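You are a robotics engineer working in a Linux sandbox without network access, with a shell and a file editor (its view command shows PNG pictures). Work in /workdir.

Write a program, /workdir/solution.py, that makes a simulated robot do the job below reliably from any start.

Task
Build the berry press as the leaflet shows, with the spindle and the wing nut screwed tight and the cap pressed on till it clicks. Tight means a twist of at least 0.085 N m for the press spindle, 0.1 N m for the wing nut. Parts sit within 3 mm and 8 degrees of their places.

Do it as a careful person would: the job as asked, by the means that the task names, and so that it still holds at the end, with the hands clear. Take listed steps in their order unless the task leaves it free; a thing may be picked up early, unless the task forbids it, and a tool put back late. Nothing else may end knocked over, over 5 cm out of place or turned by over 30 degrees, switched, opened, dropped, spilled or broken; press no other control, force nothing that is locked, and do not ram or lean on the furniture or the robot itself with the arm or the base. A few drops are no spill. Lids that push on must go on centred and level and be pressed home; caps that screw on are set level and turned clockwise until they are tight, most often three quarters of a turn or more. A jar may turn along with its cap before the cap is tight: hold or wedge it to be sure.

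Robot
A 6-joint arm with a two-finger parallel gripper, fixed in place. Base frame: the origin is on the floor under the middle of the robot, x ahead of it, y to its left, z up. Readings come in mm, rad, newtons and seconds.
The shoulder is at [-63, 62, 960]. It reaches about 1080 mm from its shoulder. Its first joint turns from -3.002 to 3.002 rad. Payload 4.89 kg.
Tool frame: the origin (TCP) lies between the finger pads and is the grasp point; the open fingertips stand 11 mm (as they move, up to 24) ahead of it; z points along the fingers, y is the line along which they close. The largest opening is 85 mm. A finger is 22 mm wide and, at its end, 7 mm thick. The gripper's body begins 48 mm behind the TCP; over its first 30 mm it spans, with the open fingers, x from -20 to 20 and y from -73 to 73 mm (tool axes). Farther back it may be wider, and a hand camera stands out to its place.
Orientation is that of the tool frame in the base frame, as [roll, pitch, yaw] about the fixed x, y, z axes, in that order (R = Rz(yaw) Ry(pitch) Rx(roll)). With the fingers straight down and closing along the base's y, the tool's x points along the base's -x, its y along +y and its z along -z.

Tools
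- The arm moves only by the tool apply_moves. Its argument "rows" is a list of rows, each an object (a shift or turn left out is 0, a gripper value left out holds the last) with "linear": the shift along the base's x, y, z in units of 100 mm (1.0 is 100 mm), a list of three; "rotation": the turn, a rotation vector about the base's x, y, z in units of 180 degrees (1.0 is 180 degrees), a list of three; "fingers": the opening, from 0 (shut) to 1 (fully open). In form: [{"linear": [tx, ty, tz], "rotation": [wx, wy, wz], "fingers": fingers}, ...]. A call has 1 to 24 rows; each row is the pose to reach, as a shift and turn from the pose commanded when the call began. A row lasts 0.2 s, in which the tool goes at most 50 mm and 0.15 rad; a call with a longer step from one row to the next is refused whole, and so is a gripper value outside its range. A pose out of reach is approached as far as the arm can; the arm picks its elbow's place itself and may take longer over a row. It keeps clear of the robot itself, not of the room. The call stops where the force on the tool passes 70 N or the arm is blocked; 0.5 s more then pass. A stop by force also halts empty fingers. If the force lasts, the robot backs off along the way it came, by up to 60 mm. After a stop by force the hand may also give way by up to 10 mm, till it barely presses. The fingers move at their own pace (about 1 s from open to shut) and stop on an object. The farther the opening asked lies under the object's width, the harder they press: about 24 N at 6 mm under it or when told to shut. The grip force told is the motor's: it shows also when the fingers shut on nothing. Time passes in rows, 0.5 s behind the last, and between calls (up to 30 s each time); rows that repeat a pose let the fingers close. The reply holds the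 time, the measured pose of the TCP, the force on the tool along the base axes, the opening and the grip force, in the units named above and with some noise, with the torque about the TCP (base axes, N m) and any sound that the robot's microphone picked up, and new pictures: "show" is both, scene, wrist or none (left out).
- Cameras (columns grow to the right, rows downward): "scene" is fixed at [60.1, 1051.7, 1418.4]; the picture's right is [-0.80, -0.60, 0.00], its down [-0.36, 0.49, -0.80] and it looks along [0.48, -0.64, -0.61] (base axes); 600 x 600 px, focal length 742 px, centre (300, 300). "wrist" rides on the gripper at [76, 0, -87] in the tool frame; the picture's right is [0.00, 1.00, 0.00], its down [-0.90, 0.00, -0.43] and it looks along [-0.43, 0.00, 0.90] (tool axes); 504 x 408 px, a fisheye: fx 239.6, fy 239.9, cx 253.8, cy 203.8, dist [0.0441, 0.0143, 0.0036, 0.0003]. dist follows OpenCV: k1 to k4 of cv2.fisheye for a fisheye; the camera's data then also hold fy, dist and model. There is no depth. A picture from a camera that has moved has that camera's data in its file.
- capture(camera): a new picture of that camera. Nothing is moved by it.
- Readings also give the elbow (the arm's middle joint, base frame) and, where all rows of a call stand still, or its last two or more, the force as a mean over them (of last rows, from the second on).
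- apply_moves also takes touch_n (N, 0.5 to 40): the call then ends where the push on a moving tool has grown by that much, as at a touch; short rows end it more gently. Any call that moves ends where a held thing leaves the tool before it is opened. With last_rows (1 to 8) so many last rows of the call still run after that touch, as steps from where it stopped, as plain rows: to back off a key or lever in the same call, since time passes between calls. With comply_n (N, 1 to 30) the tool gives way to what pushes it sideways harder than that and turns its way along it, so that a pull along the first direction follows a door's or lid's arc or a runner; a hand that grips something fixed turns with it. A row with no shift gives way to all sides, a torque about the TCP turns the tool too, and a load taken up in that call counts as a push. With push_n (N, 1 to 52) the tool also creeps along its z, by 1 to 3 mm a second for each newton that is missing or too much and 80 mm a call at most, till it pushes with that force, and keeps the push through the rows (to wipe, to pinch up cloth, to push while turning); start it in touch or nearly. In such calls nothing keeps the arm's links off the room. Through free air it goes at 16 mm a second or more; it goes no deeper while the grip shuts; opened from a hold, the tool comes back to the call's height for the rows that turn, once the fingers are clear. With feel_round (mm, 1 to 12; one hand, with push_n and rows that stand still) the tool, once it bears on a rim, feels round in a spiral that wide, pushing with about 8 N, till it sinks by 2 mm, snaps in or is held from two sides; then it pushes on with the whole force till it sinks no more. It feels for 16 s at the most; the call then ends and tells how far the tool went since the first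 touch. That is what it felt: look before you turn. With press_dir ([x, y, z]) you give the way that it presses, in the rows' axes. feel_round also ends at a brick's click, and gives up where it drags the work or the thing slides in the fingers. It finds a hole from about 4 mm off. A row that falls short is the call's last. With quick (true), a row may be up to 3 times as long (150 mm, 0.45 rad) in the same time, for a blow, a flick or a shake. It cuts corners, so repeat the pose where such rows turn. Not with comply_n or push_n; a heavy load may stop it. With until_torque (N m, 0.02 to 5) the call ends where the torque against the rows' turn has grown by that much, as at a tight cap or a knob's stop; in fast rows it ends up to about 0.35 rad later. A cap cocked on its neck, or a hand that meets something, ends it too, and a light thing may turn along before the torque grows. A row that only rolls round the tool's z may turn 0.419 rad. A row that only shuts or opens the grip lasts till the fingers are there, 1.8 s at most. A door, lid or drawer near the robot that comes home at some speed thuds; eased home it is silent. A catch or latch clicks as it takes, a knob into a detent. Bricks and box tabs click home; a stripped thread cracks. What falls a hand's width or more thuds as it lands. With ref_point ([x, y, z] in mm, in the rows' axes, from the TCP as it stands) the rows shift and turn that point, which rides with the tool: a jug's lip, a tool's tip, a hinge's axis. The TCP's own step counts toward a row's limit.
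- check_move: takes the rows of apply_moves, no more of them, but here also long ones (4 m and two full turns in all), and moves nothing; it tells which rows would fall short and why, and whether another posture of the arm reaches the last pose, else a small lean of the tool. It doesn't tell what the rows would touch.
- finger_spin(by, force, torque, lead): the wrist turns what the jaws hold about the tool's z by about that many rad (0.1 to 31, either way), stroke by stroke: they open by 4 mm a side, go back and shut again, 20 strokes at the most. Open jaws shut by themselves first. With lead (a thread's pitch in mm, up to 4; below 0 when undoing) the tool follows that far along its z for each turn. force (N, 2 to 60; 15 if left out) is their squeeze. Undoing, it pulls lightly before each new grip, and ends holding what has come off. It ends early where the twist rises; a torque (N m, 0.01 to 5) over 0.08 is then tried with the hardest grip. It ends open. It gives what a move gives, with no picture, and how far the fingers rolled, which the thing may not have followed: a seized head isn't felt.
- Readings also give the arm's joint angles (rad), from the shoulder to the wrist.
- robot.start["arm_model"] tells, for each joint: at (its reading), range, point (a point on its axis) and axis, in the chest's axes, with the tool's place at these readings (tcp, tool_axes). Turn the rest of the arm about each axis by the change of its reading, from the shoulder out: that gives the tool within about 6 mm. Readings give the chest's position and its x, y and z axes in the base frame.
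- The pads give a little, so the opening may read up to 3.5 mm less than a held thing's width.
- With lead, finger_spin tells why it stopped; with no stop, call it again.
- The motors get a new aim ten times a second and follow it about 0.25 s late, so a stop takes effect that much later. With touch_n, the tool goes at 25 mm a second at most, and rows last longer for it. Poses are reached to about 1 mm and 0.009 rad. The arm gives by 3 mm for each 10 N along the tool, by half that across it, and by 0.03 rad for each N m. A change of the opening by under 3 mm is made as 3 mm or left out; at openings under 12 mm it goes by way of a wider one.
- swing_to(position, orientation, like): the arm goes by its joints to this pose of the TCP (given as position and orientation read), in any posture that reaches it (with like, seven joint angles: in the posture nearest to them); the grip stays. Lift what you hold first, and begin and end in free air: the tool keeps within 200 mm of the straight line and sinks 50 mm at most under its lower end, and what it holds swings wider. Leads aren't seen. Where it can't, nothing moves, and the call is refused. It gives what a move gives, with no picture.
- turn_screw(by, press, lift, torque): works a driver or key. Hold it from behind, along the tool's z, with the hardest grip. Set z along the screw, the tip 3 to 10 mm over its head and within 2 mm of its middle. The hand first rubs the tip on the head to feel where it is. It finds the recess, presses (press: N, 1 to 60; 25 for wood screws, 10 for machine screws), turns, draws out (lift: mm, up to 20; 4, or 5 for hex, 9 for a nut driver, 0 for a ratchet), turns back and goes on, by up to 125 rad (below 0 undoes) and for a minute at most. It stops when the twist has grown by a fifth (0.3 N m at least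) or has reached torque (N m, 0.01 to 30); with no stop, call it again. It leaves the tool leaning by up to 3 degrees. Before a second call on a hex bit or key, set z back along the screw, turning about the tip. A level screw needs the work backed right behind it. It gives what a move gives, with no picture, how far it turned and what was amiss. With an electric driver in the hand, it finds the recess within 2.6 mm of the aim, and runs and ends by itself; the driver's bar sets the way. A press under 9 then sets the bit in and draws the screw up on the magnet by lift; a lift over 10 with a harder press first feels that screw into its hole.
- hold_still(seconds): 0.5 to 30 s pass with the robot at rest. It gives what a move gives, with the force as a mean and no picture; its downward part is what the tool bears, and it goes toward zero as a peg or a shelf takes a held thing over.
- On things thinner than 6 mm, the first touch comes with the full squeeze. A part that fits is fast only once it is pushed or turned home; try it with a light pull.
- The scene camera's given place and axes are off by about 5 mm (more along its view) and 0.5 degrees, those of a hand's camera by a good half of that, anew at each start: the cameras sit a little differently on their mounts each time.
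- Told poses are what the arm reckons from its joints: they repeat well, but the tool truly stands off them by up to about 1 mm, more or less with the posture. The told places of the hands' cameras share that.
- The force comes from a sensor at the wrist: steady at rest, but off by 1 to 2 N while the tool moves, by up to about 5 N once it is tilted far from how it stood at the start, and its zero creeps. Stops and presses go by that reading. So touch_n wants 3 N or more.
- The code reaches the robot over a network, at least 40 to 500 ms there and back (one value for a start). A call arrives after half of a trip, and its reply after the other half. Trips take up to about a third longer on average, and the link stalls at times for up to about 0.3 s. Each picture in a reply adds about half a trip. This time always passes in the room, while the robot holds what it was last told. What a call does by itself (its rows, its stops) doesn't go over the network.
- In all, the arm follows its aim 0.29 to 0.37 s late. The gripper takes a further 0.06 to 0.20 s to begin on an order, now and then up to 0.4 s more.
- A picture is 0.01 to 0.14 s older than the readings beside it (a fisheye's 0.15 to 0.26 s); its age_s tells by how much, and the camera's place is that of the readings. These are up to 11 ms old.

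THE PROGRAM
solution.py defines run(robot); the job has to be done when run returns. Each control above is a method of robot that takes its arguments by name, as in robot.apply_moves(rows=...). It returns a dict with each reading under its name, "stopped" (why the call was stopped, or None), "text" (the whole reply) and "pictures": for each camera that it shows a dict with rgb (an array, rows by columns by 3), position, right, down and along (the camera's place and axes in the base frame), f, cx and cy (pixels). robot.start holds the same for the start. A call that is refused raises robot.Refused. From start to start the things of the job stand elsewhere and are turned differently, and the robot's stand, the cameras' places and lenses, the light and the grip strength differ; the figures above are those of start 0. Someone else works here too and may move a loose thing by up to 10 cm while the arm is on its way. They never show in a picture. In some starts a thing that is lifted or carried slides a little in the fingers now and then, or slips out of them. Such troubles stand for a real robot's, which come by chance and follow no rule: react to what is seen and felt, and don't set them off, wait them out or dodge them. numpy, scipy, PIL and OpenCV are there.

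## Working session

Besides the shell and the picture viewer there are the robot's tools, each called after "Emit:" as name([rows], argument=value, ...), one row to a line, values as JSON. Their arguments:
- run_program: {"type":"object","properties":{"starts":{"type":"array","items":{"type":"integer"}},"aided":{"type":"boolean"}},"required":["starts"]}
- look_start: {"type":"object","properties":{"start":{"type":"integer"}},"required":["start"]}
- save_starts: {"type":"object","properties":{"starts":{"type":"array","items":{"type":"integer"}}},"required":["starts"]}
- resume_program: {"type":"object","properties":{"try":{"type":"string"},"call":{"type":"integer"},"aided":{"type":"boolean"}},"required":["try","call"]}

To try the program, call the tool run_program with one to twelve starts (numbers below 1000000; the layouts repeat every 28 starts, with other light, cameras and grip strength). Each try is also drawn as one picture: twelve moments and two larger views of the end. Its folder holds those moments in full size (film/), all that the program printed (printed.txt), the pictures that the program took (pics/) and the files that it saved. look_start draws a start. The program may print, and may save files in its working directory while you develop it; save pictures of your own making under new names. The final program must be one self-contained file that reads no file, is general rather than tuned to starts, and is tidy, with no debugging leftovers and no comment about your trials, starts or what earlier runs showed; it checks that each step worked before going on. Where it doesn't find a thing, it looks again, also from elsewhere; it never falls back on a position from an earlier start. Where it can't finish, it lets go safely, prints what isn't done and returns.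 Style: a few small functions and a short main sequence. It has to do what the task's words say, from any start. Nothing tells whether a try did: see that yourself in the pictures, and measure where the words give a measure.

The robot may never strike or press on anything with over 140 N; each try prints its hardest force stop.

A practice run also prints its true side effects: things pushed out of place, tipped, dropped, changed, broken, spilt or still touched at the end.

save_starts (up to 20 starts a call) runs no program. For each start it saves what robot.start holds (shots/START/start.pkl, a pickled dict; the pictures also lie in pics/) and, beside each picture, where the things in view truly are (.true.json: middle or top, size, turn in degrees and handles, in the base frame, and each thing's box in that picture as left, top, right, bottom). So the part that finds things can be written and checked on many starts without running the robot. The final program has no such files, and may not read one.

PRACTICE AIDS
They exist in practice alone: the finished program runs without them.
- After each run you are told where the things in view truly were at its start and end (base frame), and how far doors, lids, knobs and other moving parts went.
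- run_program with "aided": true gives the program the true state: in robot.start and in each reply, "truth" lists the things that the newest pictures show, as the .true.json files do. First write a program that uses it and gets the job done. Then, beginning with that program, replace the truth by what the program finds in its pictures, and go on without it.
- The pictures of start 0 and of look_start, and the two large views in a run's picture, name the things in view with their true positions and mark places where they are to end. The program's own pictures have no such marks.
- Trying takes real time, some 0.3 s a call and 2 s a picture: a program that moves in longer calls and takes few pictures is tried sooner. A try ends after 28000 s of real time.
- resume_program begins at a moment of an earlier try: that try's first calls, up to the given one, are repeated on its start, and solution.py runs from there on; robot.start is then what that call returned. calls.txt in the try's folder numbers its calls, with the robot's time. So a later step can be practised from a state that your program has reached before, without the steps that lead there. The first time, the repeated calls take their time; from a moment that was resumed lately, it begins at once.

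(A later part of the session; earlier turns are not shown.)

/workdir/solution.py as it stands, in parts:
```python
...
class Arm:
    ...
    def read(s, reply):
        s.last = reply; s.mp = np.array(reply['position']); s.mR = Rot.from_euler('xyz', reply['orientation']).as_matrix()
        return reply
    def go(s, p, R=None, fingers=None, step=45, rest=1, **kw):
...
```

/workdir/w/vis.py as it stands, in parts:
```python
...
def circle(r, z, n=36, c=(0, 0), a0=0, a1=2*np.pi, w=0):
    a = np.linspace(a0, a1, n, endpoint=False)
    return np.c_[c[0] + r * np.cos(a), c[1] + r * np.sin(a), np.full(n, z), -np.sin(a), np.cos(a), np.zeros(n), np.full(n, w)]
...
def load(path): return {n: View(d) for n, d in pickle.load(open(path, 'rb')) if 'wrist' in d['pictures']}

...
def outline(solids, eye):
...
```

Emit:
run_program(starts=[1,2,3,4,8,11], aided=true)

```text
start 1: the program ran to its end; ended at 54 s after 33 calls; force stops 0; side effects: none; picture: runs/016_start1/film.png
truly, at the start (base frame, mm): iron press pan middle [386.0, 595.0, 769.0], turned -72.0 degrees; oak stave middle [375.0, 900.0, 785.0], turned 0.0 degrees; oak stave middle [375.0, 855.0, 785.0], turned 0.0 degrees; oak stave middle [375.0, 810.0, 785.0], turned 0.0 degrees; oak stave middle [375.0, 765.0, 785.0], turned 0.0 degrees; oak stave middle [375.0, 720.0, 785.0], turned 0.0 degrees; oak stave middle [435.0, 900.0, 785.0], turned 0.0 degrees; oak stave middle [435.0, 855.0, 785.0], turned 0.0 degrees; oak stave middle [435.0, 810.0, 785.0], turned 0.0 degrees; oak stave middle [435.0, 765.0, 785.0], turned 0.0 degrees; oak stave middle [435.0, 720.0, 785.0], turned 0.0 degrees; steel hoop middle [545.0, 810.0, 757.0], turned -90.0 degrees; pressing plate middle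 [555.0, 310.0, 783.0], turned -90.0 degrees; pressing block middle [450.0, 405.0, 757.0], turned -90.0 degrees; pressing block middle [380.0, 405.0, 757.0], turned -90.0 degrees; thrust washer middle [351.0, 300.0, 754.0], turned -26.0 degrees
truly, at the end (base frame, mm): iron press pan middle [386.0, 595.0, 769.0], turned -72.0 degrees; oak stave middle [375.0, 900.0, 785.0], turned 0.0 degrees; oak stave middle [375.0, 855.0, 785.0], turned 0.0 degrees; oak stave middle [375.0, 810.0, 785.0], turned 0.0 degrees; oak stave middle [375.0, 765.0, 785.0], turned 0.0 degrees; oak stave middle [375.0, 720.0, 785.0], turned 0.0 degrees; oak stave middle [435.0, 900.0, 785.0], turned 0.0 degrees; oak stave middle [435.0, 855.0, 785.0], turned 0.0 degrees; oak stave middle [435.0, 810.0, 785.0], turned 0.0 degrees; oak stave middle [435.0, 765.0, 785.0], turned 0.0 degrees; oak stave middle [435.0, 720.0, 785.0], turned 0.0 degrees; steel hoop middle [545.0, 810.0, 757.0], turned -90.0 degrees; pressing plate middle [555.0, 310.0, 783.0], turned -90.0 degrees; pressing block middle [450.0, 405.0, 757.0], turned -90.0 degrees; pressing block middle [380.0, 405.0, 757.0], turned -90.0 degrees; thrust washer middle [351.0, 300.0, 754.0], turned -26.0 degrees
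{'name': 'iron press pan', 'centre': [386.0, 595.0, 769.0], 'size': [148.0, 168.0, 39.0], 'yaw': -72.0, 'tilt': 0, 'foot_top_z': [750.0, 789.0]}

start 2: the program ran to its end; ended at 44 s after 33 calls; force stops 0; side effects: none; picture: runs/016_start2/film.png
truly, at the start (base frame, mm): iron press pan middle [539.0, 530.0, 769.0], turned -60.0 degrees; oak stave middle [475.0, 850.0, 785.0], turned 0.0 degrees; oak stave middle [475.0, 805.0, 785.0], turned 0.0 degrees; oak stave middle [475.0, 760.0, 785.0], turned 0.0 degrees; oak stave middle [475.0, 715.0, 785.0], turned 0.0 degrees; oak stave middle [475.0, 670.0, 785.0], turned 0.0 degrees; oak stave middle [535.0, 850.0, 785.0], turned 0.0 degrees; oak stave middle [535.0, 805.0, 785.0], turned 0.0 degrees; oak stave middle [535.0, 760.0, 785.0], turned 0.0 degrees; oak stave middle [535.0, 715.0, 785.0], turned 0.0 degrees; oak stave middle [535.0, 670.0, 785.0], turned 0.0 degrees; steel hoop middle [645.0, 760.0, 757.0], turned -90.0 degrees; pressing plate middle [628.0, 125.0, 779.0], turned -80.0 degrees; pressing block middle [550.0, 355.0, 757.0], turned -90.0 degrees; pressing block middle [445.0, 359.0, 757.0], turned -133.0 degrees; thrust washer middle [436.0, 296.0, 754.0], turned 14.0 degrees
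truly, at the end (base frame, mm): iron press pan middle [539.0, 530.0, 769.0], turned -60.0 degrees; oak stave middle [475.0, 850.0, 785.0], turned 0.0 degrees; oak stave middle [475.0, 805.0, 785.0], turned 0.0 degrees; oak stave middle [475.0, 760.0, 785.0], turned 0.0 degrees; oak stave middle [475.0, 715.0, 785.0], turned 0.0 degrees; oak stave middle [475.0, 670.0, 785.0], turned 0.0 degrees; oak stave middle [535.0, 850.0, 785.0], turned 0.0 degrees; oak stave middle [535.0, 805.0, 785.0], turned 0.0 degrees; oak stave middle [535.0, 760.0, 785.0], turned 0.0 degrees; oak stave middle [535.0, 715.0, 785.0], turned 0.0 degrees; oak stave middle [535.0, 670.0, 785.0], turned 0.0 degrees; steel hoop middle [645.0, 760.0, 757.0], turned -90.0 degrees; pressing plate middle [628.0, 125.0, 779.0], turned -80.0 degrees; pressing block middle [550.0, 355.0, 757.0], turned -90.0 degrees; pressing block middle [445.0, 359.0, 757.0], turned -133.0 degrees; thrust washer middle [436.0, 296.0, 754.0], turned 14.0 degrees
{'name': 'iron press pan', 'centre': [539.0, 530.0, 769.0], 'size': [148.0, 168.0, 39.0], 'yaw': -60.0, 'tilt': 0, 'foot_top_z': [750.0, 789.0]}

start 3: the program ran to its end; ended at 51 s after 33 calls; force stops 0; side effects: none; picture: runs/016_start3/film.png
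truly, at the start (base frame, mm): iron press pan middle [533.0, 615.0, 769.0], turned -90.0 degrees; oak stave middle [375.0, 900.0, 785.0], turned 0.0 degrees; oak stave middle [375.0, 855.0, 785.0], turned 0.0 degrees; oak stave middle [375.0, 810.0, 785.0], turned 0.0 degrees; oak stave middle [375.0, 765.0, 785.0], turned 0.0 degrees; oak stave middle [375.0, 720.0, 785.0], turned 0.0 degrees; oak stave middle [435.0, 900.0, 785.0], turned 0.0 degrees; oak stave middle [435.0, 855.0, 785.0], turned 0.0 degrees; oak stave middle [435.0, 810.0, 785.0], turned 0.0 degrees; oak stave middle [435.0, 765.0, 785.0], turned 0.0 degrees; oak stave middle [435.0, 720.0, 785.0], turned 0.0 degrees; steel hoop middle [545.0, 810.0, 757.0], turned -90.0 degrees; pressing plate middle [555.0, 310.0, 783.0], turned -90.0 degrees; pressing block middle [450.0, 405.0, 757.0], turned -90.0 degrees; pressing block middle [340.0, 422.0, 757.0], turned -24.0 degrees; thrust washer middle [525.0, 192.0, 750.0], turned -121.0 degrees
truly, at the end (base frame, mm): iron press pan middle [533.0, 615.0, 769.0], turned -90.0 degrees; oak stave middle [375.0, 900.0, 785.0], turned 0.0 degrees; oak stave middle [375.0, 855.0, 785.0], turned 0.0 degrees; oak stave middle [375.0, 810.0, 785.0], turned 0.0 degrees; oak stave middle [375.0, 765.0, 785.0], turned 0.0 degrees; oak stave middle [375.0, 720.0, 785.0], turned 0.0 degrees; oak stave middle [435.0, 900.0, 785.0], turned 0.0 degrees; oak stave middle [435.0, 855.0, 785.0], turned 0.0 degrees; oak stave middle [435.0, 810.0, 785.0], turned 0.0 degrees; oak stave middle [435.0, 765.0, 785.0], turned 0.0 degrees; oak stave middle [435.0, 720.0, 785.0], turned 0.0 degrees; steel hoop middle [545.0, 810.0, 757.0], turned -90.0 degrees;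 pressing plate middle [555.0, 310.0, 783.0], turned -90.0 degrees; pressing block middle [450.0, 405.0, 757.0], turned -90.0 degrees; pressing block middle [340.0, 422.0, 757.0], turned -24.0 degrees; thrust washer middle [525.0, 192.0, 750.0], turned -121.0 degrees
{'name': 'iron press pan', 'centre': [533.0, 615.0, 769.0], 'size': [148.0, 168.0, 39.0], 'yaw': -90.0, 'tilt': 0, 'foot_top_z': [750.0, 789.0]}

start 4: the program ran to its end; ended at 48 s after 33 calls; force stops 0; side effects: none; picture: runs/016_start4/film.png
truly, at the start (base frame, mm): iron press pan middle [644.0, 557.0, 769.0], turned -90.0 degrees; oak stave middle [475.0, 850.0, 785.0], turned 0.0 degrees; oak stave middle [475.0, 805.0, 785.0], turned 0.0 degrees; oak stave middle [475.0, 760.0, 785.0], turned 0.0 degrees; oak stave middle [475.0, 715.0, 785.0], turned 0.0 degrees; oak stave middle [475.0, 670.0, 785.0], turned 0.0 degrees; oak stave middle [535.0, 850.0, 785.0], turned 0.0 degrees; oak stave middle [535.0, 805.0, 785.0], turned 0.0 degrees; oak stave middle [535.0, 760.0, 785.0], turned 0.0 degrees; oak stave middle [535.0, 715.0, 785.0], turned 0.0 degrees; oak stave middle [535.0, 670.0, 785.0], turned 0.0 degrees; steel hoop middle [645.0, 760.0, 757.0], turned -90.0 degrees; pressing plate middle [507.0, 116.0, 778.0], turned 79.0 degrees; pressing block middle [550.0, 355.0, 757.0], turned -90.0 degrees; pressing block middle [443.0, 387.0, 757.0], turned -14.0 degrees; thrust washer middle [617.0, 97.0, 744.0], turned -49.0 degrees
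truly, at the end (base frame, mm): iron press pan middle [644.0, 557.0, 769.0], turned -90.0 degrees; oak stave middle [475.0, 850.0, 785.0], turned 0.0 degrees; oak stave middle [475.0, 805.0, 785.0], turned 0.0 degrees; oak stave middle [475.0, 760.0, 785.0], turned 0.0 degrees; oak stave middle [475.0, 715.0, 785.0], turned 0.0 degrees; oak stave middle [475.0, 670.0, 785.0], turned 0.0 degrees; oak stave middle [535.0, 850.0, 785.0], turned 0.0 degrees; oak stave middle [535.0, 805.0, 785.0], turned 0.0 degrees; oak stave middle [535.0, 760.0, 785.0], turned 0.0 degrees; oak stave middle [535.0, 715.0, 785.0], turned 0.0 degrees; oak stave middle [535.0, 670.0, 785.0], turned 0.0 degrees; steel hoop middle [645.0, 760.0, 757.0], turned -90.0 degrees; pressing plate middle [507.0, 116.0, 778.0], turned 79.0 degrees; pressing block middle [550.0, 355.0, 757.0], turned -90.0 degrees; pressing block middle [443.0, 387.0, 757.0], turned -14.0 degrees; thrust washer middle [617.0, 97.0, 744.0], turned -49.0 degrees
{'name': 'iron press pan', 'centre': [644.0, 557.0, 769.0], 'size': [148.0, 168.0, 39.0], 'yaw': -90.0, 'tilt': 0, 'foot_top_z': [750.0, 789.0]}

start 8: the program ran to its end; ended at 40 s after 33 calls; force stops 0; side effects: none; picture: runs/016_start8/film.png
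truly, at the start (base frame, mm): iron press pan middle [531.0, 548.0, 769.0], turned -172.0 degrees; oak stave middle [375.0, 850.0, 785.0], turned 0.0 degrees; oak stave middle [375.0, 805.0, 785.0], turned 0.0 degrees; oak stave middle [375.0, 760.0, 785.0], turned 0.0 degrees; oak stave middle [375.0, 715.0, 785.0], turned 0.0 degrees; oak stave middle [375.0, 670.0, 785.0], turned 0.0 degrees; oak stave middle [435.0, 850.0, 785.0], turned 0.0 degrees; oak stave middle [435.0, 805.0, 785.0], turned 0.0 degrees; oak stave middle [435.0, 760.0, 785.0], turned 0.0 degrees; oak stave middle [435.0, 715.0, 785.0], turned 0.0 degrees; oak stave middle [435.0, 670.0, 785.0], turned 0.0 degrees; steel hoop middle [545.0, 760.0, 757.0], turned -90.0 degrees; pressing plate middle [430.0, 109.0, 773.0], turned 87.0 degrees; pressing block middle [450.0, 355.0, 757.0], turned -90.0 degrees; pressing block middle [380.0, 355.0, 757.0], turned -90.0 degrees; thrust washer middle [556.0, 145.0, 751.0], turned 72.0 degrees
truly, at the end (base frame, mm): iron press pan middle [531.0, 548.0, 769.0], turned -172.0 degrees; oak stave middle [375.0, 850.0, 785.0], turned 0.0 degrees; oak stave middle [375.0, 805.0, 785.0], turned 0.0 degrees; oak stave middle [375.0, 760.0, 785.0], turned 0.0 degrees; oak stave middle [375.0, 715.0, 785.0], turned 0.0 degrees; oak stave middle [375.0, 670.0, 785.0], turned 0.0 degrees; oak stave middle [435.0, 850.0, 785.0], turned 0.0 degrees; oak stave middle [435.0, 805.0, 785.0], turned 0.0 degrees; oak stave middle [435.0, 760.0, 785.0], turned 0.0 degrees; oak stave middle [435.0, 715.0, 785.0], turned 0.0 degrees; oak stave middle [435.0, 670.0, 785.0], turned 0.0 degrees; steel hoop middle [545.0, 760.0, 757.0], turned -90.0 degrees; pressing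 plate middle [430.0, 109.0, 773.0], turned 87.0 degrees; pressing block middle [450.0, 355.0, 757.0], turned -90.0 degrees; pressing block middle [380.0, 355.0, 757.0], turned -90.0 degrees; thrust washer middle [556.0, 145.0, 751.0], turned 72.0 degrees
{'name': 'iron press pan', 'centre': [531.0, 548.0, 769.0], 'size': [148.0, 168.0, 39.0], 'yaw': -172.0, 'tilt': 0, 'foot_top_z': [750.0, 789.0]}

start 11: the program ran to its end; ended at 47 s after 33 calls; force stops 0; side effects: none; picture: runs/016_start11/film.png
truly, at the start (base frame, mm): iron press pan middle [555.0, 520.0, 769.0], turned -90.0 degrees; oak stave middle [425.0, 850.0, 785.0], turned 0.0 degrees; oak stave middle [425.0, 805.0, 785.0], turned 0.0 degrees; oak stave middle [425.0, 760.0, 785.0], turned 0.0 degrees; oak stave middle [425.0, 715.0, 785.0], turned 0.0 degrees; oak stave middle [425.0, 670.0, 785.0], turned 0.0 degrees; oak stave middle [485.0, 850.0, 785.0], turned 0.0 degrees; oak stave middle [485.0, 805.0, 785.0], turned 0.0 degrees; oak stave middle [485.0, 760.0, 785.0], turned 0.0 degrees; oak stave middle [485.0, 715.0, 785.0], turned 0.0 degrees; oak stave middle [485.0, 670.0, 785.0], turned 0.0 degrees; steel hoop middle [595.0, 760.0, 757.0], turned -90.0 degrees; pressing plate middle [605.0, 260.0, 783.0], turned -90.0 degrees; pressing block middle [500.0, 355.0, 757.0], turned -90.0 degrees; pressing block middle [430.0, 355.0, 757.0], turned -90.0 degrees; thrust washer middle [423.0, 147.0, 753.0], turned -76.0 degrees
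truly, at the end (base frame, mm): iron press pan middle [555.0, 520.0, 769.0], turned -90.0 degrees; oak stave middle [425.0, 850.0, 785.0], turned 0.0 degrees; oak stave middle [425.0, 805.0, 785.0], turned 0.0 degrees; oak stave middle [425.0, 760.0, 785.0], turned 0.0 degrees; oak stave middle [425.0, 715.0, 785.0], turned 0.0 degrees; oak stave middle [425.0, 670.0, 785.0], turned 0.0 degrees; oak stave middle [485.0, 850.0, 785.0], turned 0.0 degrees; oak stave middle [485.0, 805.0, 785.0], turned 0.0 degrees; oak stave middle [485.0, 760.0, 785.0], turned 0.0 degrees; oak stave middle [485.0, 715.0, 785.0], turned 0.0 degrees; oak stave middle [485.0, 670.0, 785.0], turned 0.0 degrees; steel hoop middle [595.0, 760.0, 757.0], turned -90.0 degrees; pressing plate middle [605.0, 260.0, 783.0], turned -90.0 degrees; pressing block middle [500.0, 355.0, 757.0], turned -90.0 degrees; pressing block middle [430.0, 355.0, 757.0], turned -90.0 degrees; thrust washer middle [423.0, 147.0, 753.0], turned -76.0 degrees
{'name': 'iron press pan', 'centre': [555.0, 520.0, 769.0], 'size': [148.0, 168.0, 39.0], 'yaw': -90.0, 'tilt': 0, 'foot_top_z': [750.0, 789.0]}
```

```bash
cd /workdir; ls runs
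```

```text
003_start0
004_start18
005_start18
006_start18
007_start18
008_start18
009_start18
010_start18
011_start18
012_start18
013_start18
014_start18
015_start18
016_start1
016_start11
016_start2
016_start3
016_start4
016_start8
```

```bash
cd /workdir; python3 - <<'E'
import pickle,cv2,numpy as np
rows=[]
for s,names in ((3,['s0','s3','s4','s6']),(4,['s10','s7','s6','pan2']),(8,['s1','s4','s6','pan0']),(11,['s9','s4','s5','pan4'])):
    L=dict(pickle.load(open(f'runs/016_start{s}/log.pkl','rb')))
    rows.append(np.hstack([L[n]['pictures']['wrist']['rgb'][:330,:,::-1] for n in names]))
cv2.imwrite('w/a.png',np.vstack(rows))
E
```

```text
(no output)
```

View /workdir/w/a.png

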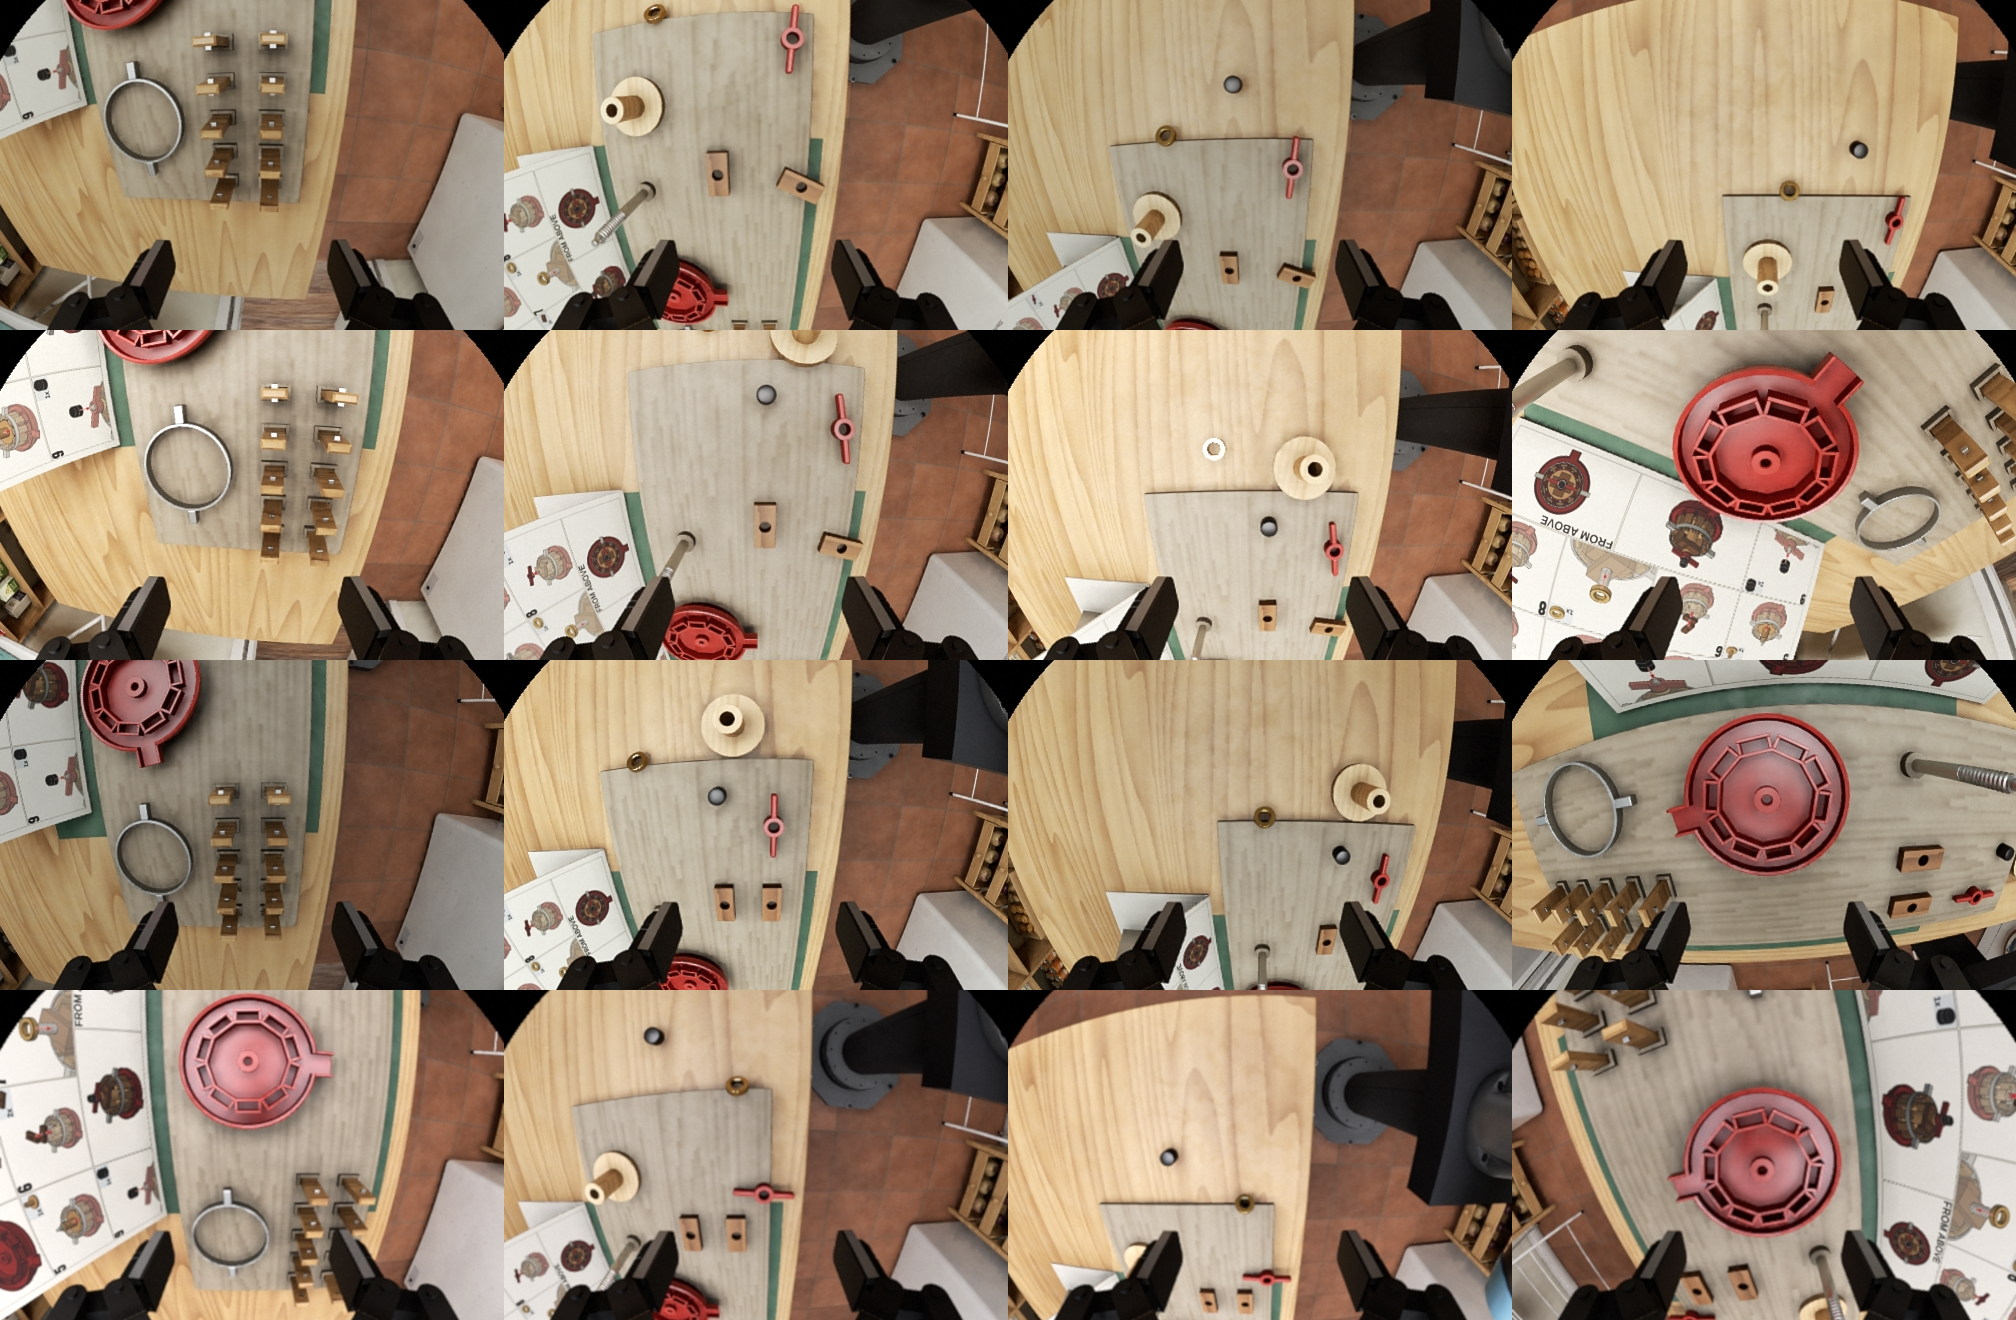

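```bash
mkdir -p /workdir/src; cd /workdir
cat > src/1_geometry.py <<'E'
"""Builds the berry press: parts are found by fitting their edges to the wrist camera's pictures."""
from dataclasses import dataclass, field

import cv2
import numpy as np
from numpy.linalg import inv, norm
from scipy.spatial.transform import Rotation

PI = np.pi
UP = np.array([0.0, 0.0, 1.0])


# ---------------------------------------------------------------- geometry (mm, rad, 4 x 4 poses)

def frame(at=(0, 0, 0), turn=(0, 0, 0)):
    pose = np.eye(4)
    pose[:3, :3], pose[:3, 3] = Rotation.from_rotvec(turn).as_matrix(), at
    return pose


def spin(angle):
    return frame(turn=angle * UP)


def shifted(pose, by):
    return frame(by) @ pose


def apply(pose, points):
    return np.asarray(points) @ pose[:3, :3].T + pose[:3, 3]


def turn_of(pose):
    return Rotation.from_matrix(pose[:3, :3]).as_rotvec()


def wrap(angle, period=2 * PI):
    return (angle + period / 2) % period - period / 2


def lean_of(axis):
    """The rotation vector that takes the vertical to this axis."""
    about = np.cross(UP, axis)
    return about / max(norm(about), 1e-9) * np.arctan2(norm(about), axis[2])


def yaw_of(pose):
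    return turn_of(frame(turn=-lean_of(pose[:3, 2])) @ pose)[2]


def ring(radius):
    angles = np.linspace(0, 2 * PI, int(16 + radius), endpoint=False)
    return radius / np.cos(angles[1] / 2) * np.c_[np.cos(angles), np.sin(angles)]


def oblong(x0, x1, y0, y1, yaw=0.0):
    return np.array([(x0, y0), (x1, y0), (x1, y1), (x0, y1)]) @ spin(yaw)[:2, :2].T


class Prism:
    """A convex outline, perhaps with a hole, drawn out from z0 to z1."""

    def __init__(self, outline, z0, z1, hole=None, top_only=False):
        self.outline, self.z0, self.z1, self.top_only = outline, z0, z1, top_only
        self.normals, self.offsets = self.sides(outline)
        self.hole = None if hole is None else self.sides(hole)
        self.spacing = np.clip(np.ptp(outline, axis=0).max() / 12, 2.5, 15)
        rims = [(np.c_[o, np.full(len(o), z)]) for o in (outline, hole) if o is not None
                for z in ([z1] if top_only else [z0, z1])]
        self.rims = np.vstack([self.along(a, b) for rim in rims for a, b in zip(rim, np.roll(rim, -1, 0))])

    @staticmethod
    def sides(outline):
        step = np.roll(outline, -1, 0) - outline
        normals = np.c_[step[:, 1], -step[:, 0]] / norm(step, axis=1)[:, None]
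        return normals, (normals * outline).sum(1)

    def along(self, a, b):
        count = max(1, round(norm(b - a) / self.spacing))
        points = a + (b - a) * (np.arange(count)[:, None] + 0.5) / count
        return np.c_[points, np.tile((b - a) / norm(b - a), (count, 1))]

    def edges(self, eye):
        """Points and directions of the edges and the silhouette."""
        facing = self.normals @ eye[:2] > self.offsets
        upright = (facing != np.roll(facing, 1)) | (len(facing) == 4)
        corners = [] if self.top_only else self.outline[upright]
        return np.vstack([self.rims] + [self.along(np.r_[c, self.z0], np.r_[c, self.z1]) for c in corners])

    def hides(self, points, eye, slack=0.2):
        ray = eye - points
        rate = np.c_[ray[:, :2] @ self.normals.T, ray[:, 2], -ray[:, 2]] + 1e-9
        reach = -(self.excess(points) + slack) / rate
        enter = np.where(rate < 0, reach, 0).max(1).clip(0)
        leave = np.where(rate > 0, reach, 1).min(1).clip(None, 1)
        if self.hole is None:
            return enter < leave
        walls = [((points + ray * t[:, None])[:, :2] @ self.hole[0].T - self.hole[1]).max(1) for t in (enter, leave)]
        return (enter < leave) & (np.maximum(*walls) > slack)

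    def excess(self, points):
        return np.c_[points[:, :2] @ self.normals.T - self.offsets, points[:, 2] - self.z1, self.z0 - points[:, 2]]


def tube(radius, bore, z0, z1, **options):
    return Prism(ring(radius), z0, z1, ring(bore) if bore else None, **options)


def box(x0, x1, half_width, z0, z1, **options):
    return Prism(oblong(x0, x1, -half_width, half_width), z0, z1, **options)
E
cat > src/2_parts.py <<'E'


# ---------------------------------------------------------------- the kit (origins: middle of the underside)

@dataclass(eq=False)
class Kind:
    name: str
    solids: list
    period: float = 0.0             # the turn about z after which it looks the same; 0 if it is round
    leans: tuple = ()               # tilts at which it may rest against the board's edge


@dataclass(eq=False)
class Thing:
    kind: Kind
    pose: np.ndarray
    score: float = 0.0

    @property
    def at(self):
        return self.pose[:3, 3]


SOCKETS = [Prism(oblong(41, 55.7, -13.8, 13.8, k * PI / 5), 24, 39, oblong(43.2, 53.5, -11.6, 11.6, k * PI / 5),
                 top_only=True) for k in range(10)]
PAN = Kind("pan", [tube(74, 70.7, 0, 34.3, top_only=True), tube(11.4, 5.1, 20, 34.3, top_only=True),
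                   Prism(oblong(-13, 13, -94, -73), 20, 30, top_only=True)] + SOCKETS, 2 * PI)
BOARD = Kind("board", [box(-140, 140, 385, 0, 10, top_only=True)], PI)
STAVE = Kind("stave", [box(-11, 11, 4.5, 0, 70), box(-2.5, 2.5, 8.5, 48.5, 54, top_only=True)], PI)
HOOP = Kind("hoop", [tube(58, 55, 0, 14), box(57, 80, 6, 0, 14), box(-80, -57, 6, 0, 14)], PI)
SPINDLE = Kind("spindle", [tube(7, 0, 0, 130), tube(4, 0, 130, 139), tube(14, 7.5, 0, 12)])
PLATE = Kind("plate", [tube(38.5, 0, 0, 12), tube(15, 7.5, 12, 66)], leans=(0.16,))
BLOCK = Kind("block", [Prism(oblong(-30, 30, -14, 14), 0, 14, ring(7.6))], PI)
WASHER = Kind("washer", [tube(14, 7.6, 0, 8)], leans=(0.45, 0.75))
NUT = Kind("wing nut", [tube(13, 7.6, 0, 16), box(12, 41, 3.5, 3, 14), box(-41, -12, 3.5, 3, 14)], PI)
CAP = Kind("cap", [tube(10.8, 0, 0, 18.5)])


def fingertips(opening):
    """How far the fingertips stand ahead of the TCP."""
    return np.interp(opening, [0, 20, 40, 60, 85], [24, 23.7, 22, 19, 11])


def gripper(opening):
    tip, inner = fingertips(opening), opening / 2
    halves = [(11, inner, inner + 8, tip - 22, tip), (11, inner, inner + 15, tip - 40, tip - 22),
              (19, inner + 2, max(inner + 30, 64), -62, tip - 38)]
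    fingers = [Prism(oblong(-x, x, y0, y1, yaw), z0, z1) for x, y0, y1, z0, z1 in halves for yaw in (0, PI)]
    return Kind("gripper", fingers + [box(-20, 20, 45, -80, -48)])
E
cat > src/3_vision.py <<'E'


# ---------------------------------------------------------------- seeing

class View:
    """A wrist picture, with the camera's pose and a map of its edges."""

    def __init__(self, picture, hand, mount):
        self.lens, self.hand, self.mount = picture, hand, mount
        self.told = np.eye(4)
        axes = np.column_stack([picture["right"], picture["down"], picture["along"]])
        self.told[:3, :3], self.told[:3, 3] = Rotation.from_matrix(axes).as_matrix(), picture["position"]
        self.image = cv2.GaussianBlur(picture["rgb"].astype(np.float32), (0, 0), 0.7)
        gx, gy = (cv2.Sobel(self.image, -1, *order, scale=1 / 8) for order in ((1, 0), (0, 1)))
        doubled = (gx * gx - gy * gy).sum(2) + 2j * (gx * gy).sum(2)
        crest = abs(doubled) / (cv2.dilate(abs(doubled), np.ones((3, 3))) + 1)
        doubled *= crest / (abs(doubled) + 80)
        self.edge_map = np.dstack([doubled.real, doubled.imag])

    @property
    def camera(self):
        return self.told @ self.mount

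    def project(self, points, nudge=np.eye(4)):
        q, lens = apply(inv(self.camera @ nudge), points), self.lens
        off_axis = np.hypot(q[..., 0], q[..., 1]) + 1e-9
        angle = np.arctan2(off_axis, q[..., 2])
        scale = angle * np.polyval([*lens["dist"][::-1], 1], angle ** 2) / off_axis
        return q[..., :2] * scale[..., None] * (lens["f"], lens["fy"]) + (lens["cx"], lens["cy"])

    def in_frame(self, pixels):
        size = np.array(self.image.shape[1::-1])
        offset = pixels - size / 2
        return (abs(offset) < size / 2 - 4).all(-1) & (norm(offset, axis=-1) < 0.51 * size[0])

    def visible(self, thing, others=()):
        """The thing's edge samples, in its own frame, that nothing hides in this picture."""
        eye = self.camera[:3, 3]
        edges = own_edges(thing.kind, apply(inv(thing.pose), eye))
        points = apply(thing.pose, edges[:, :3])
        seen = self.in_frame(self.project(points))
        for other in (self.hand, *others):
            back = inv(other.pose)
            for solid in other.kind.solids:
                seen[seen] = ~solid.hides(apply(back, points[seen]), apply(back, eye))
        return edges[seen]

    def trace(self, pose, edges):
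        """Where the edge samples fall in the picture, and their normals there."""
        pixels = self.project(apply(pose, edges[:, :3]))
        along = self.project(apply(pose, edges[:, :3] + 0.2 * edges[:, 3:])) - pixels
        return pixels, along[:, ::-1] * (-1, 1) / (norm(along, axis=1)[:, None] + 1e-9)

    def snap(self, pose, edges, reach):
        """The picture's edges nearest to the model's: their pixels, normals and weights."""
        pixels, normals = self.trace(pose, edges)
        steps = np.arange(-reach - 1, reach + 1.01, 0.25)
        line = pixels[:, None] + normals[:, None] * steps[:, None]
        profile = sum(sample(self.image, line + k * normals[:, None, ::-1] * (1, -1)) for k in (-1, 0, 1)) / 3
        slope = norm(profile[:, 4:] - profile[:, :-4], axis=2)
        before, here, after, steps = slope[:, :-2], slope[:, 1:-1], slope[:, 2:], steps[3:-3]
        peaks = np.sqrt(here) * (here >= before) * (here > after)
        best = np.arange(len(edges)), np.argmax(peaks * np.exp(-(steps / reach) ** 2), 1)
        fine = (before - after)[best] / np.minimum((before + after - 2 * here)[best], -1e-6) / 8
        return pixels + normals * (steps[best[1]] + fine.clip(-0.25, 0.25))[:, None], normals, (peaks[best] / 4.5).clip(0, 1)

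    def support(self, pose, edges):
        """For each edge sample, how well the picture shows an edge that runs the same way (-1 to 1)."""
        pixels, normals = self.trace(pose, edges)
        return (sample(self.edge_map, pixels[None])[0] * doubled_angle(normals)).sum(1)


def sample(image, pixels):
    return cv2.remap(image, pixels.astype(np.float32), None, cv2.INTER_CUBIC)


def doubled_angle(v):
    return np.stack([v[..., 0] ** 2 - v[..., 1] ** 2, 2 * v[..., 0] * v[..., 1]], -1) / ((v ** 2).sum(-1) + 1e-9)[..., None]


def own_edges(kind, eye):
    edges = np.vstack([solid.edges(eye) for solid in kind.solids])
    for solid in kind.solids:
        edges = edges[~solid.hides(edges[:, :3], eye)]
    return edges


def nudged(pose, step):
    """The pose shifted by step[:3] and turned, about its origin, by step[3:] hundredths of a radian."""
    return frame(pose[:3, 3] + step[:3], step[3:6] / 100) @ frame(-pose[:3, 3]) @ pose


def fit(views, thing, freedom, others=(), reaches=(5, 3, 2, 1.5), mount_freedom=0.0):
    """The thing at the pose that fits the pictures best. freedom: how far each of nudged's steps may go."""
    spread = np.r_[freedom, np.zeros(6) + mount_freedom].astype(float)
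    x, free, mount = np.zeros(12), np.flatnonzero(spread), views[0].mount
    for reach in reaches:
        pose = nudged(thing.pose, x)
        seen = [(view, edges) for view in views if len(edges := view.visible(Thing(thing.kind, pose), others))]
        if not seen:
            return Thing(thing.kind, thing.pose)
        found = [view.snap(pose, edges, reach) for view, edges in seen]
        weights = np.concatenate([weight for _, _, weight in found])

        def misses(step):
            at, nudge = nudged(thing.pose, x + step), frame(step[6:9], step[9:] / 100)
            return np.concatenate([((view.project(apply(at, edges[:, :3]), nudge) - pixels) * normals).sum(1)
                                   for (view, edges), (pixels, normals, _) in zip(seen, found)])

        miss = misses(np.zeros(12))
        slopes = np.column_stack([misses(0.1 * np.eye(12)[k]) - miss for k in free]) / 0.1
        prior, step = 1 / spread[free] ** 2, np.zeros(12)
        for _ in range(8):
            trust = slopes.T * weights / (1 + ((miss + slopes @ step[free]) / (reach / 3)) ** 2)
            step[free] = -np.linalg.solve(trust @ slopes + np.diag(prior), trust @ miss + prior * x[free])
        x += step
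        if mount_freedom:
            mount[:] = mount @ frame(step[6:9], step[9:] / 100)
    pose = nudged(thing.pose, x)
    return Thing(thing.kind, pose, np.concatenate([view.support(pose, edges) for view, edges in seen]).mean())


class Sweep:
    """The edges that some pictures show in level slices of a region, for sliding a part's outline over."""
    CELL = 2.0

    def __init__(self, views, low, high):
        self.views, self.slices = views, {}
        self.grid = np.dstack(np.meshgrid(*(np.arange(a, b, self.CELL) for a, b in zip(low, high)), indexing="ij"))

    def slice(self, z):
        z = self.CELL * round(z / self.CELL)
        if z not in self.slices:
            size = self.grid.shape[1::-1]
            points = np.pad(cv2.resize(self.grid, None, fx=0.25, fy=0.25), ((0, 0), (0, 0), (0, 1)), constant_values=z)
            total, weights = 0, 0.15
            for view in self.views:
                pixels, ray = view.project(points), view.camera[:3, 3] - points
                normals = [view.project(points + step) - pixels for step in ((1, 0, 0), (0, 1, 0))]
                weight = view.in_frame(pixels) * (pixels[..., 1] < 232) * (ray[..., 2] / norm(ray, axis=2)).clip(0) ** 4
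                flat = sample(view.image, cv2.resize(pixels, size))
                gx, gy = (cv2.Sobel(flat, -1, *order, scale=1 / 8) for order in ((0, 1), (1, 0)))
                doubled = np.dstack([(gx * gx - gy * gy).sum(2), 2 * (gx * gy).sum(2)])
                weight = cv2.resize(weight.astype(np.float32), size)[..., None]
                total, weights = total + weight * doubled / (norm(doubled, axis=2)[..., None] + 100), weights + weight
            self.slices[z] = total / weights
        return self.slices[z]

    def scores(self, kind, pose):
        """How well the outline from above fits, with the pose shifted to each cell."""
        edges = own_edges(kind, 1e4 * pose[2, :3])
        edges = edges[abs(edges[:, 3:] @ pose[2, :3]) < 0.8]
        points = apply(pose, edges[:, :3])
        edges, points = (a[::1 + len(a) // 100] for a in (edges, points))
        votes = -doubled_angle((edges[:, 3:] @ pose[:3, :3].T)[:, :2]).astype(np.float32)
        total = np.zeros(self.grid.shape[:2], np.float32)
        for point, vote in zip(points, votes):
            i, j = np.round(point[:2] / self.CELL).astype(int)
            cut = self.slice(point[2])[max(i, 0):len(total) + min(i, 0), max(j, 0):total.shape[1] + min(j, 0)]
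            total[max(-i, 0):, max(-j, 0):][:len(cut), :cut.shape[1]] += cut[..., 0] * vote[0] + cut[..., 1] * vote[1]
        return total / len(points)

    def candidates(self, kind, poses, count):
        scores = np.array([self.scores(kind, pose) for pose in poses])
        best = scores.max(0)
        peaks = np.argwhere(best == cv2.dilate(best, np.ones((11, 11))))
        peaks = sorted(map(tuple, peaks), key=lambda cell: -best[cell])[:count]
        return [Thing(kind, shifted(poses[scores[:, i, j].argmax()], (*self.grid[i, j], 0)), best[i, j]) for i, j in peaks]
E
cat > w/lab.py <<'E'
import glob, pickle, time, sys
exec(''.join(open(f).read() for f in sorted(glob.glob('/workdir/src/[1-3]*.py'))))
np.set_printoptions(precision=2, suppress=True, linewidth=170)
def toolpose(d):
    T = np.eye(4); T[:3,:3] = Rotation.from_euler('xyz', d['orientation']).as_matrix(); T[:3,3] = d['position']; return T
def load(path):
    L = pickle.load(open(path + '/log.pkl', 'rb')); mount = np.eye(4)
    V = {n: View(d['pictures']['wrist'], Thing(gripper(d['opening']), toolpose(d)), mount) for n, d in L if 'wrist' in d['pictures']}
    return V, dict(L), mount
def overlay(v, things, half=60, k=4, others=(), centre=None, label=''):
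    uvs = [v.project(apply(t.pose, v.visible(t, others)[:, :3])) for t in things]
    uv = np.vstack(uvs); c = (uv.mean(0) if centre is None and len(uv) else np.array(centre if centre is not None else (252,204))).round()
    A = np.array([[k, 0, (half - c[0]) * k], [0, k, (half - c[1]) * k]], float)
    im = cv2.warpAffine(v.lens['rgb'][:, :, ::-1], A, (int(2 * half * k),) * 2, flags=cv2.INTER_CUBIC)
    for p in uv @ A[:, :2].T + A[:, 2]: cv2.circle(im, tuple(np.round(p * 16).astype(int)), 16, (0, 255, 0), -1, cv2.LINE_AA, 4)
    cv2.putText(im, label, (5, 20), 0, 0.6, (0, 255, 255), 2)
    return im
def sheet(ims, cols, path='/workdir/w/a.png'):
    ims = list(ims)
    while len(ims) % cols: ims.append(ims[0] * 0)
    cv2.imwrite(path, np.vstack([np.hstack(ims[i:i + cols]) for i in range(0, len(ims), cols)]))
def desc(t): return f"{t.kind.name:8s} {t.at.round(1)} yaw {np.degrees(yaw_of(t.pose)):6.1f} tilt {np.degrees(norm(lean_of(t.pose[:3,2]))):4.1f} s {t.score:.2f}"
E
cat > w/t11.py <<'E'
exec(open('/workdir/w/lab.py').read())
out=[]
for s in (1,2,3,4,8,11):
    V,L,mount=load(f'runs/016_start{s}'); t=[t for t in L['start']['truth'] if 'pan' in t['name']][0]
    yaw=np.radians(t['yaw']); true=frame((*t['centre'][:2],750),yaw*UP)@frame((0,10,0))
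    t0=time.time()
    sw=Sweep([V[f's{k}'] for k in range(11)],(230,-100),(770,960))
    c=sw.candidates(PAN,[frame((0,0,750),a*UP) for a in np.arange(0,2*PI,PI/18)],2)
    print(s,true[:2,3],t['yaw'],time.time()-t0); [print('  ',desc(x)) for x in c]
    vs=[V[f'pan{k}'] for k in range(5)]; t0=time.time()
    p=fit(vs,Thing(PAN,shifted(true,(1,1,0))),(9,9,5,0,0,9),reaches=(8,6,4,3,2,2,1.5,1.5),mount_freedom=4)
    print('  ',desc(p),mount[:3,3],turn_of(mount)*100,time.time()-t0)
    print('  ',np.array([fit([v],p,(5,5,0,0,0,5),reaches=(2,1.5)).at[:2]-p.at[:2] for v in vs]).ravel())
    if s in (4,8,11): out+=[overlay(vs[k],[p],125,2.6) for k in (0,2)]
sheet(out,3)
E
python3 w/t11.py
```

```text
1 [395.51 598.09] -72.0 1.4193198680877686
   pan      [398. 598. 750.] yaw   70.0 tilt  0.0 s 0.59
   pan      [524. 796. 750.] yaw  110.0 tilt  0.0 s 0.16
   pan      [395.6 599.  748.3] yaw  -71.6 tilt  0.0 s 0.42 [ 0.26 14.2  -1.15] [ 4.49  0.96 -1.13] 0.5082540512084961
   [-0.2  -0.06  0.21 -0.15 -0.03 -0.09  0.17 -0.13  0.01  0.16]
2 [547.66 535.  ] -60.0 1.4085032939910889
   pan      [548. 540. 750.] yaw  120.0 tilt  0.0 s 0.60
   pan      [628. 758. 750.] yaw  110.0 tilt  0.0 s 0.19
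   pan      [547.5 535.3 748.4] yaw  -59.5 tilt  0.0 s 0.54 [ 3.41 -3.87 -1.38] [-0.73  0.35 -0.35] 0.5334696769714355
   [-0.08 -0.02 -0.08 -0.05  0.14 -0.16  0.1   0.04 -0.01  0.2 ]
3 [543. 615.] -90.0 1.3487837314605713
   pan      [542. 618. 750.] yaw   90.0 tilt  0.0 s 0.54
   pan      [524. 800. 750.] yaw   70.0 tilt  0.0 s 0.17
   pan      [544.  615.1 749.3] yaw  -90.2 tilt  0.0 s 0.58 [ 2.47 -0.02 -4.15] [-0.27 -0.29  0.22] 0.4986581802368164
   [-0.02 -0.05 -0.09  0.02  0.1  -0.15  0.06  0.02 -0.03  0.17]
4 [654. 557.] -90.0 1.3193769454956055
   pan      [654. 558. 750.] yaw  -20.0 tilt  0.0 s 0.51
   pan      [622. 744. 750.] yaw   20.0 tilt  0.0 s 0.20
   pan      [654.1 557.6 748.7] yaw  -90.4 tilt  0.0 s 0.42 [-2.07  9.14  8.02] [5.11 1.12 0.55] 0.5346722602844238
   [-0.17  0.1   0.27 -0.43 -0.19  0.13  0.15 -0.11  0.09  0.13]
8 [532.39 538.1 ] -172.0 1.4235689640045166
   pan      [530. 542. 750.] yaw  -30.0 tilt  0.0 s 0.61
   pan      [536. 744. 750.] yaw  120.0 tilt  0.0 s 0.19
   pan      [532.7 538.1 748.4] yaw -171.9 tilt  0.0 s 0.59 [-1.1  -1.47 -1.9 ] [-0.31  0.44  0.09] 0.5327425003051758
   [-0.02  0.06 -0.08 -0.14 -0.08  0.08  0.14 -0.07 -0.03  0.1 ]
11 [565. 520.] -90.0 1.4019274711608887
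   pan      [564. 522. 750.] yaw   90.0 tilt  0.0 s 0.60
   pan      [578. 744. 750.] yaw  100.0 tilt  0.0 s 0.18
   pan      [564.7 520.3 749.3] yaw  -89.9 tilt  0.0 s 0.54 [ 0.18 -1.49 -1.7 ] [-0.83  0.74  0.4 ] 0.543292760848999
   [-0.01 -0.1   0.05  0.08  0.02 -0.01 -0.04 -0.06 -0.    0.08]
```

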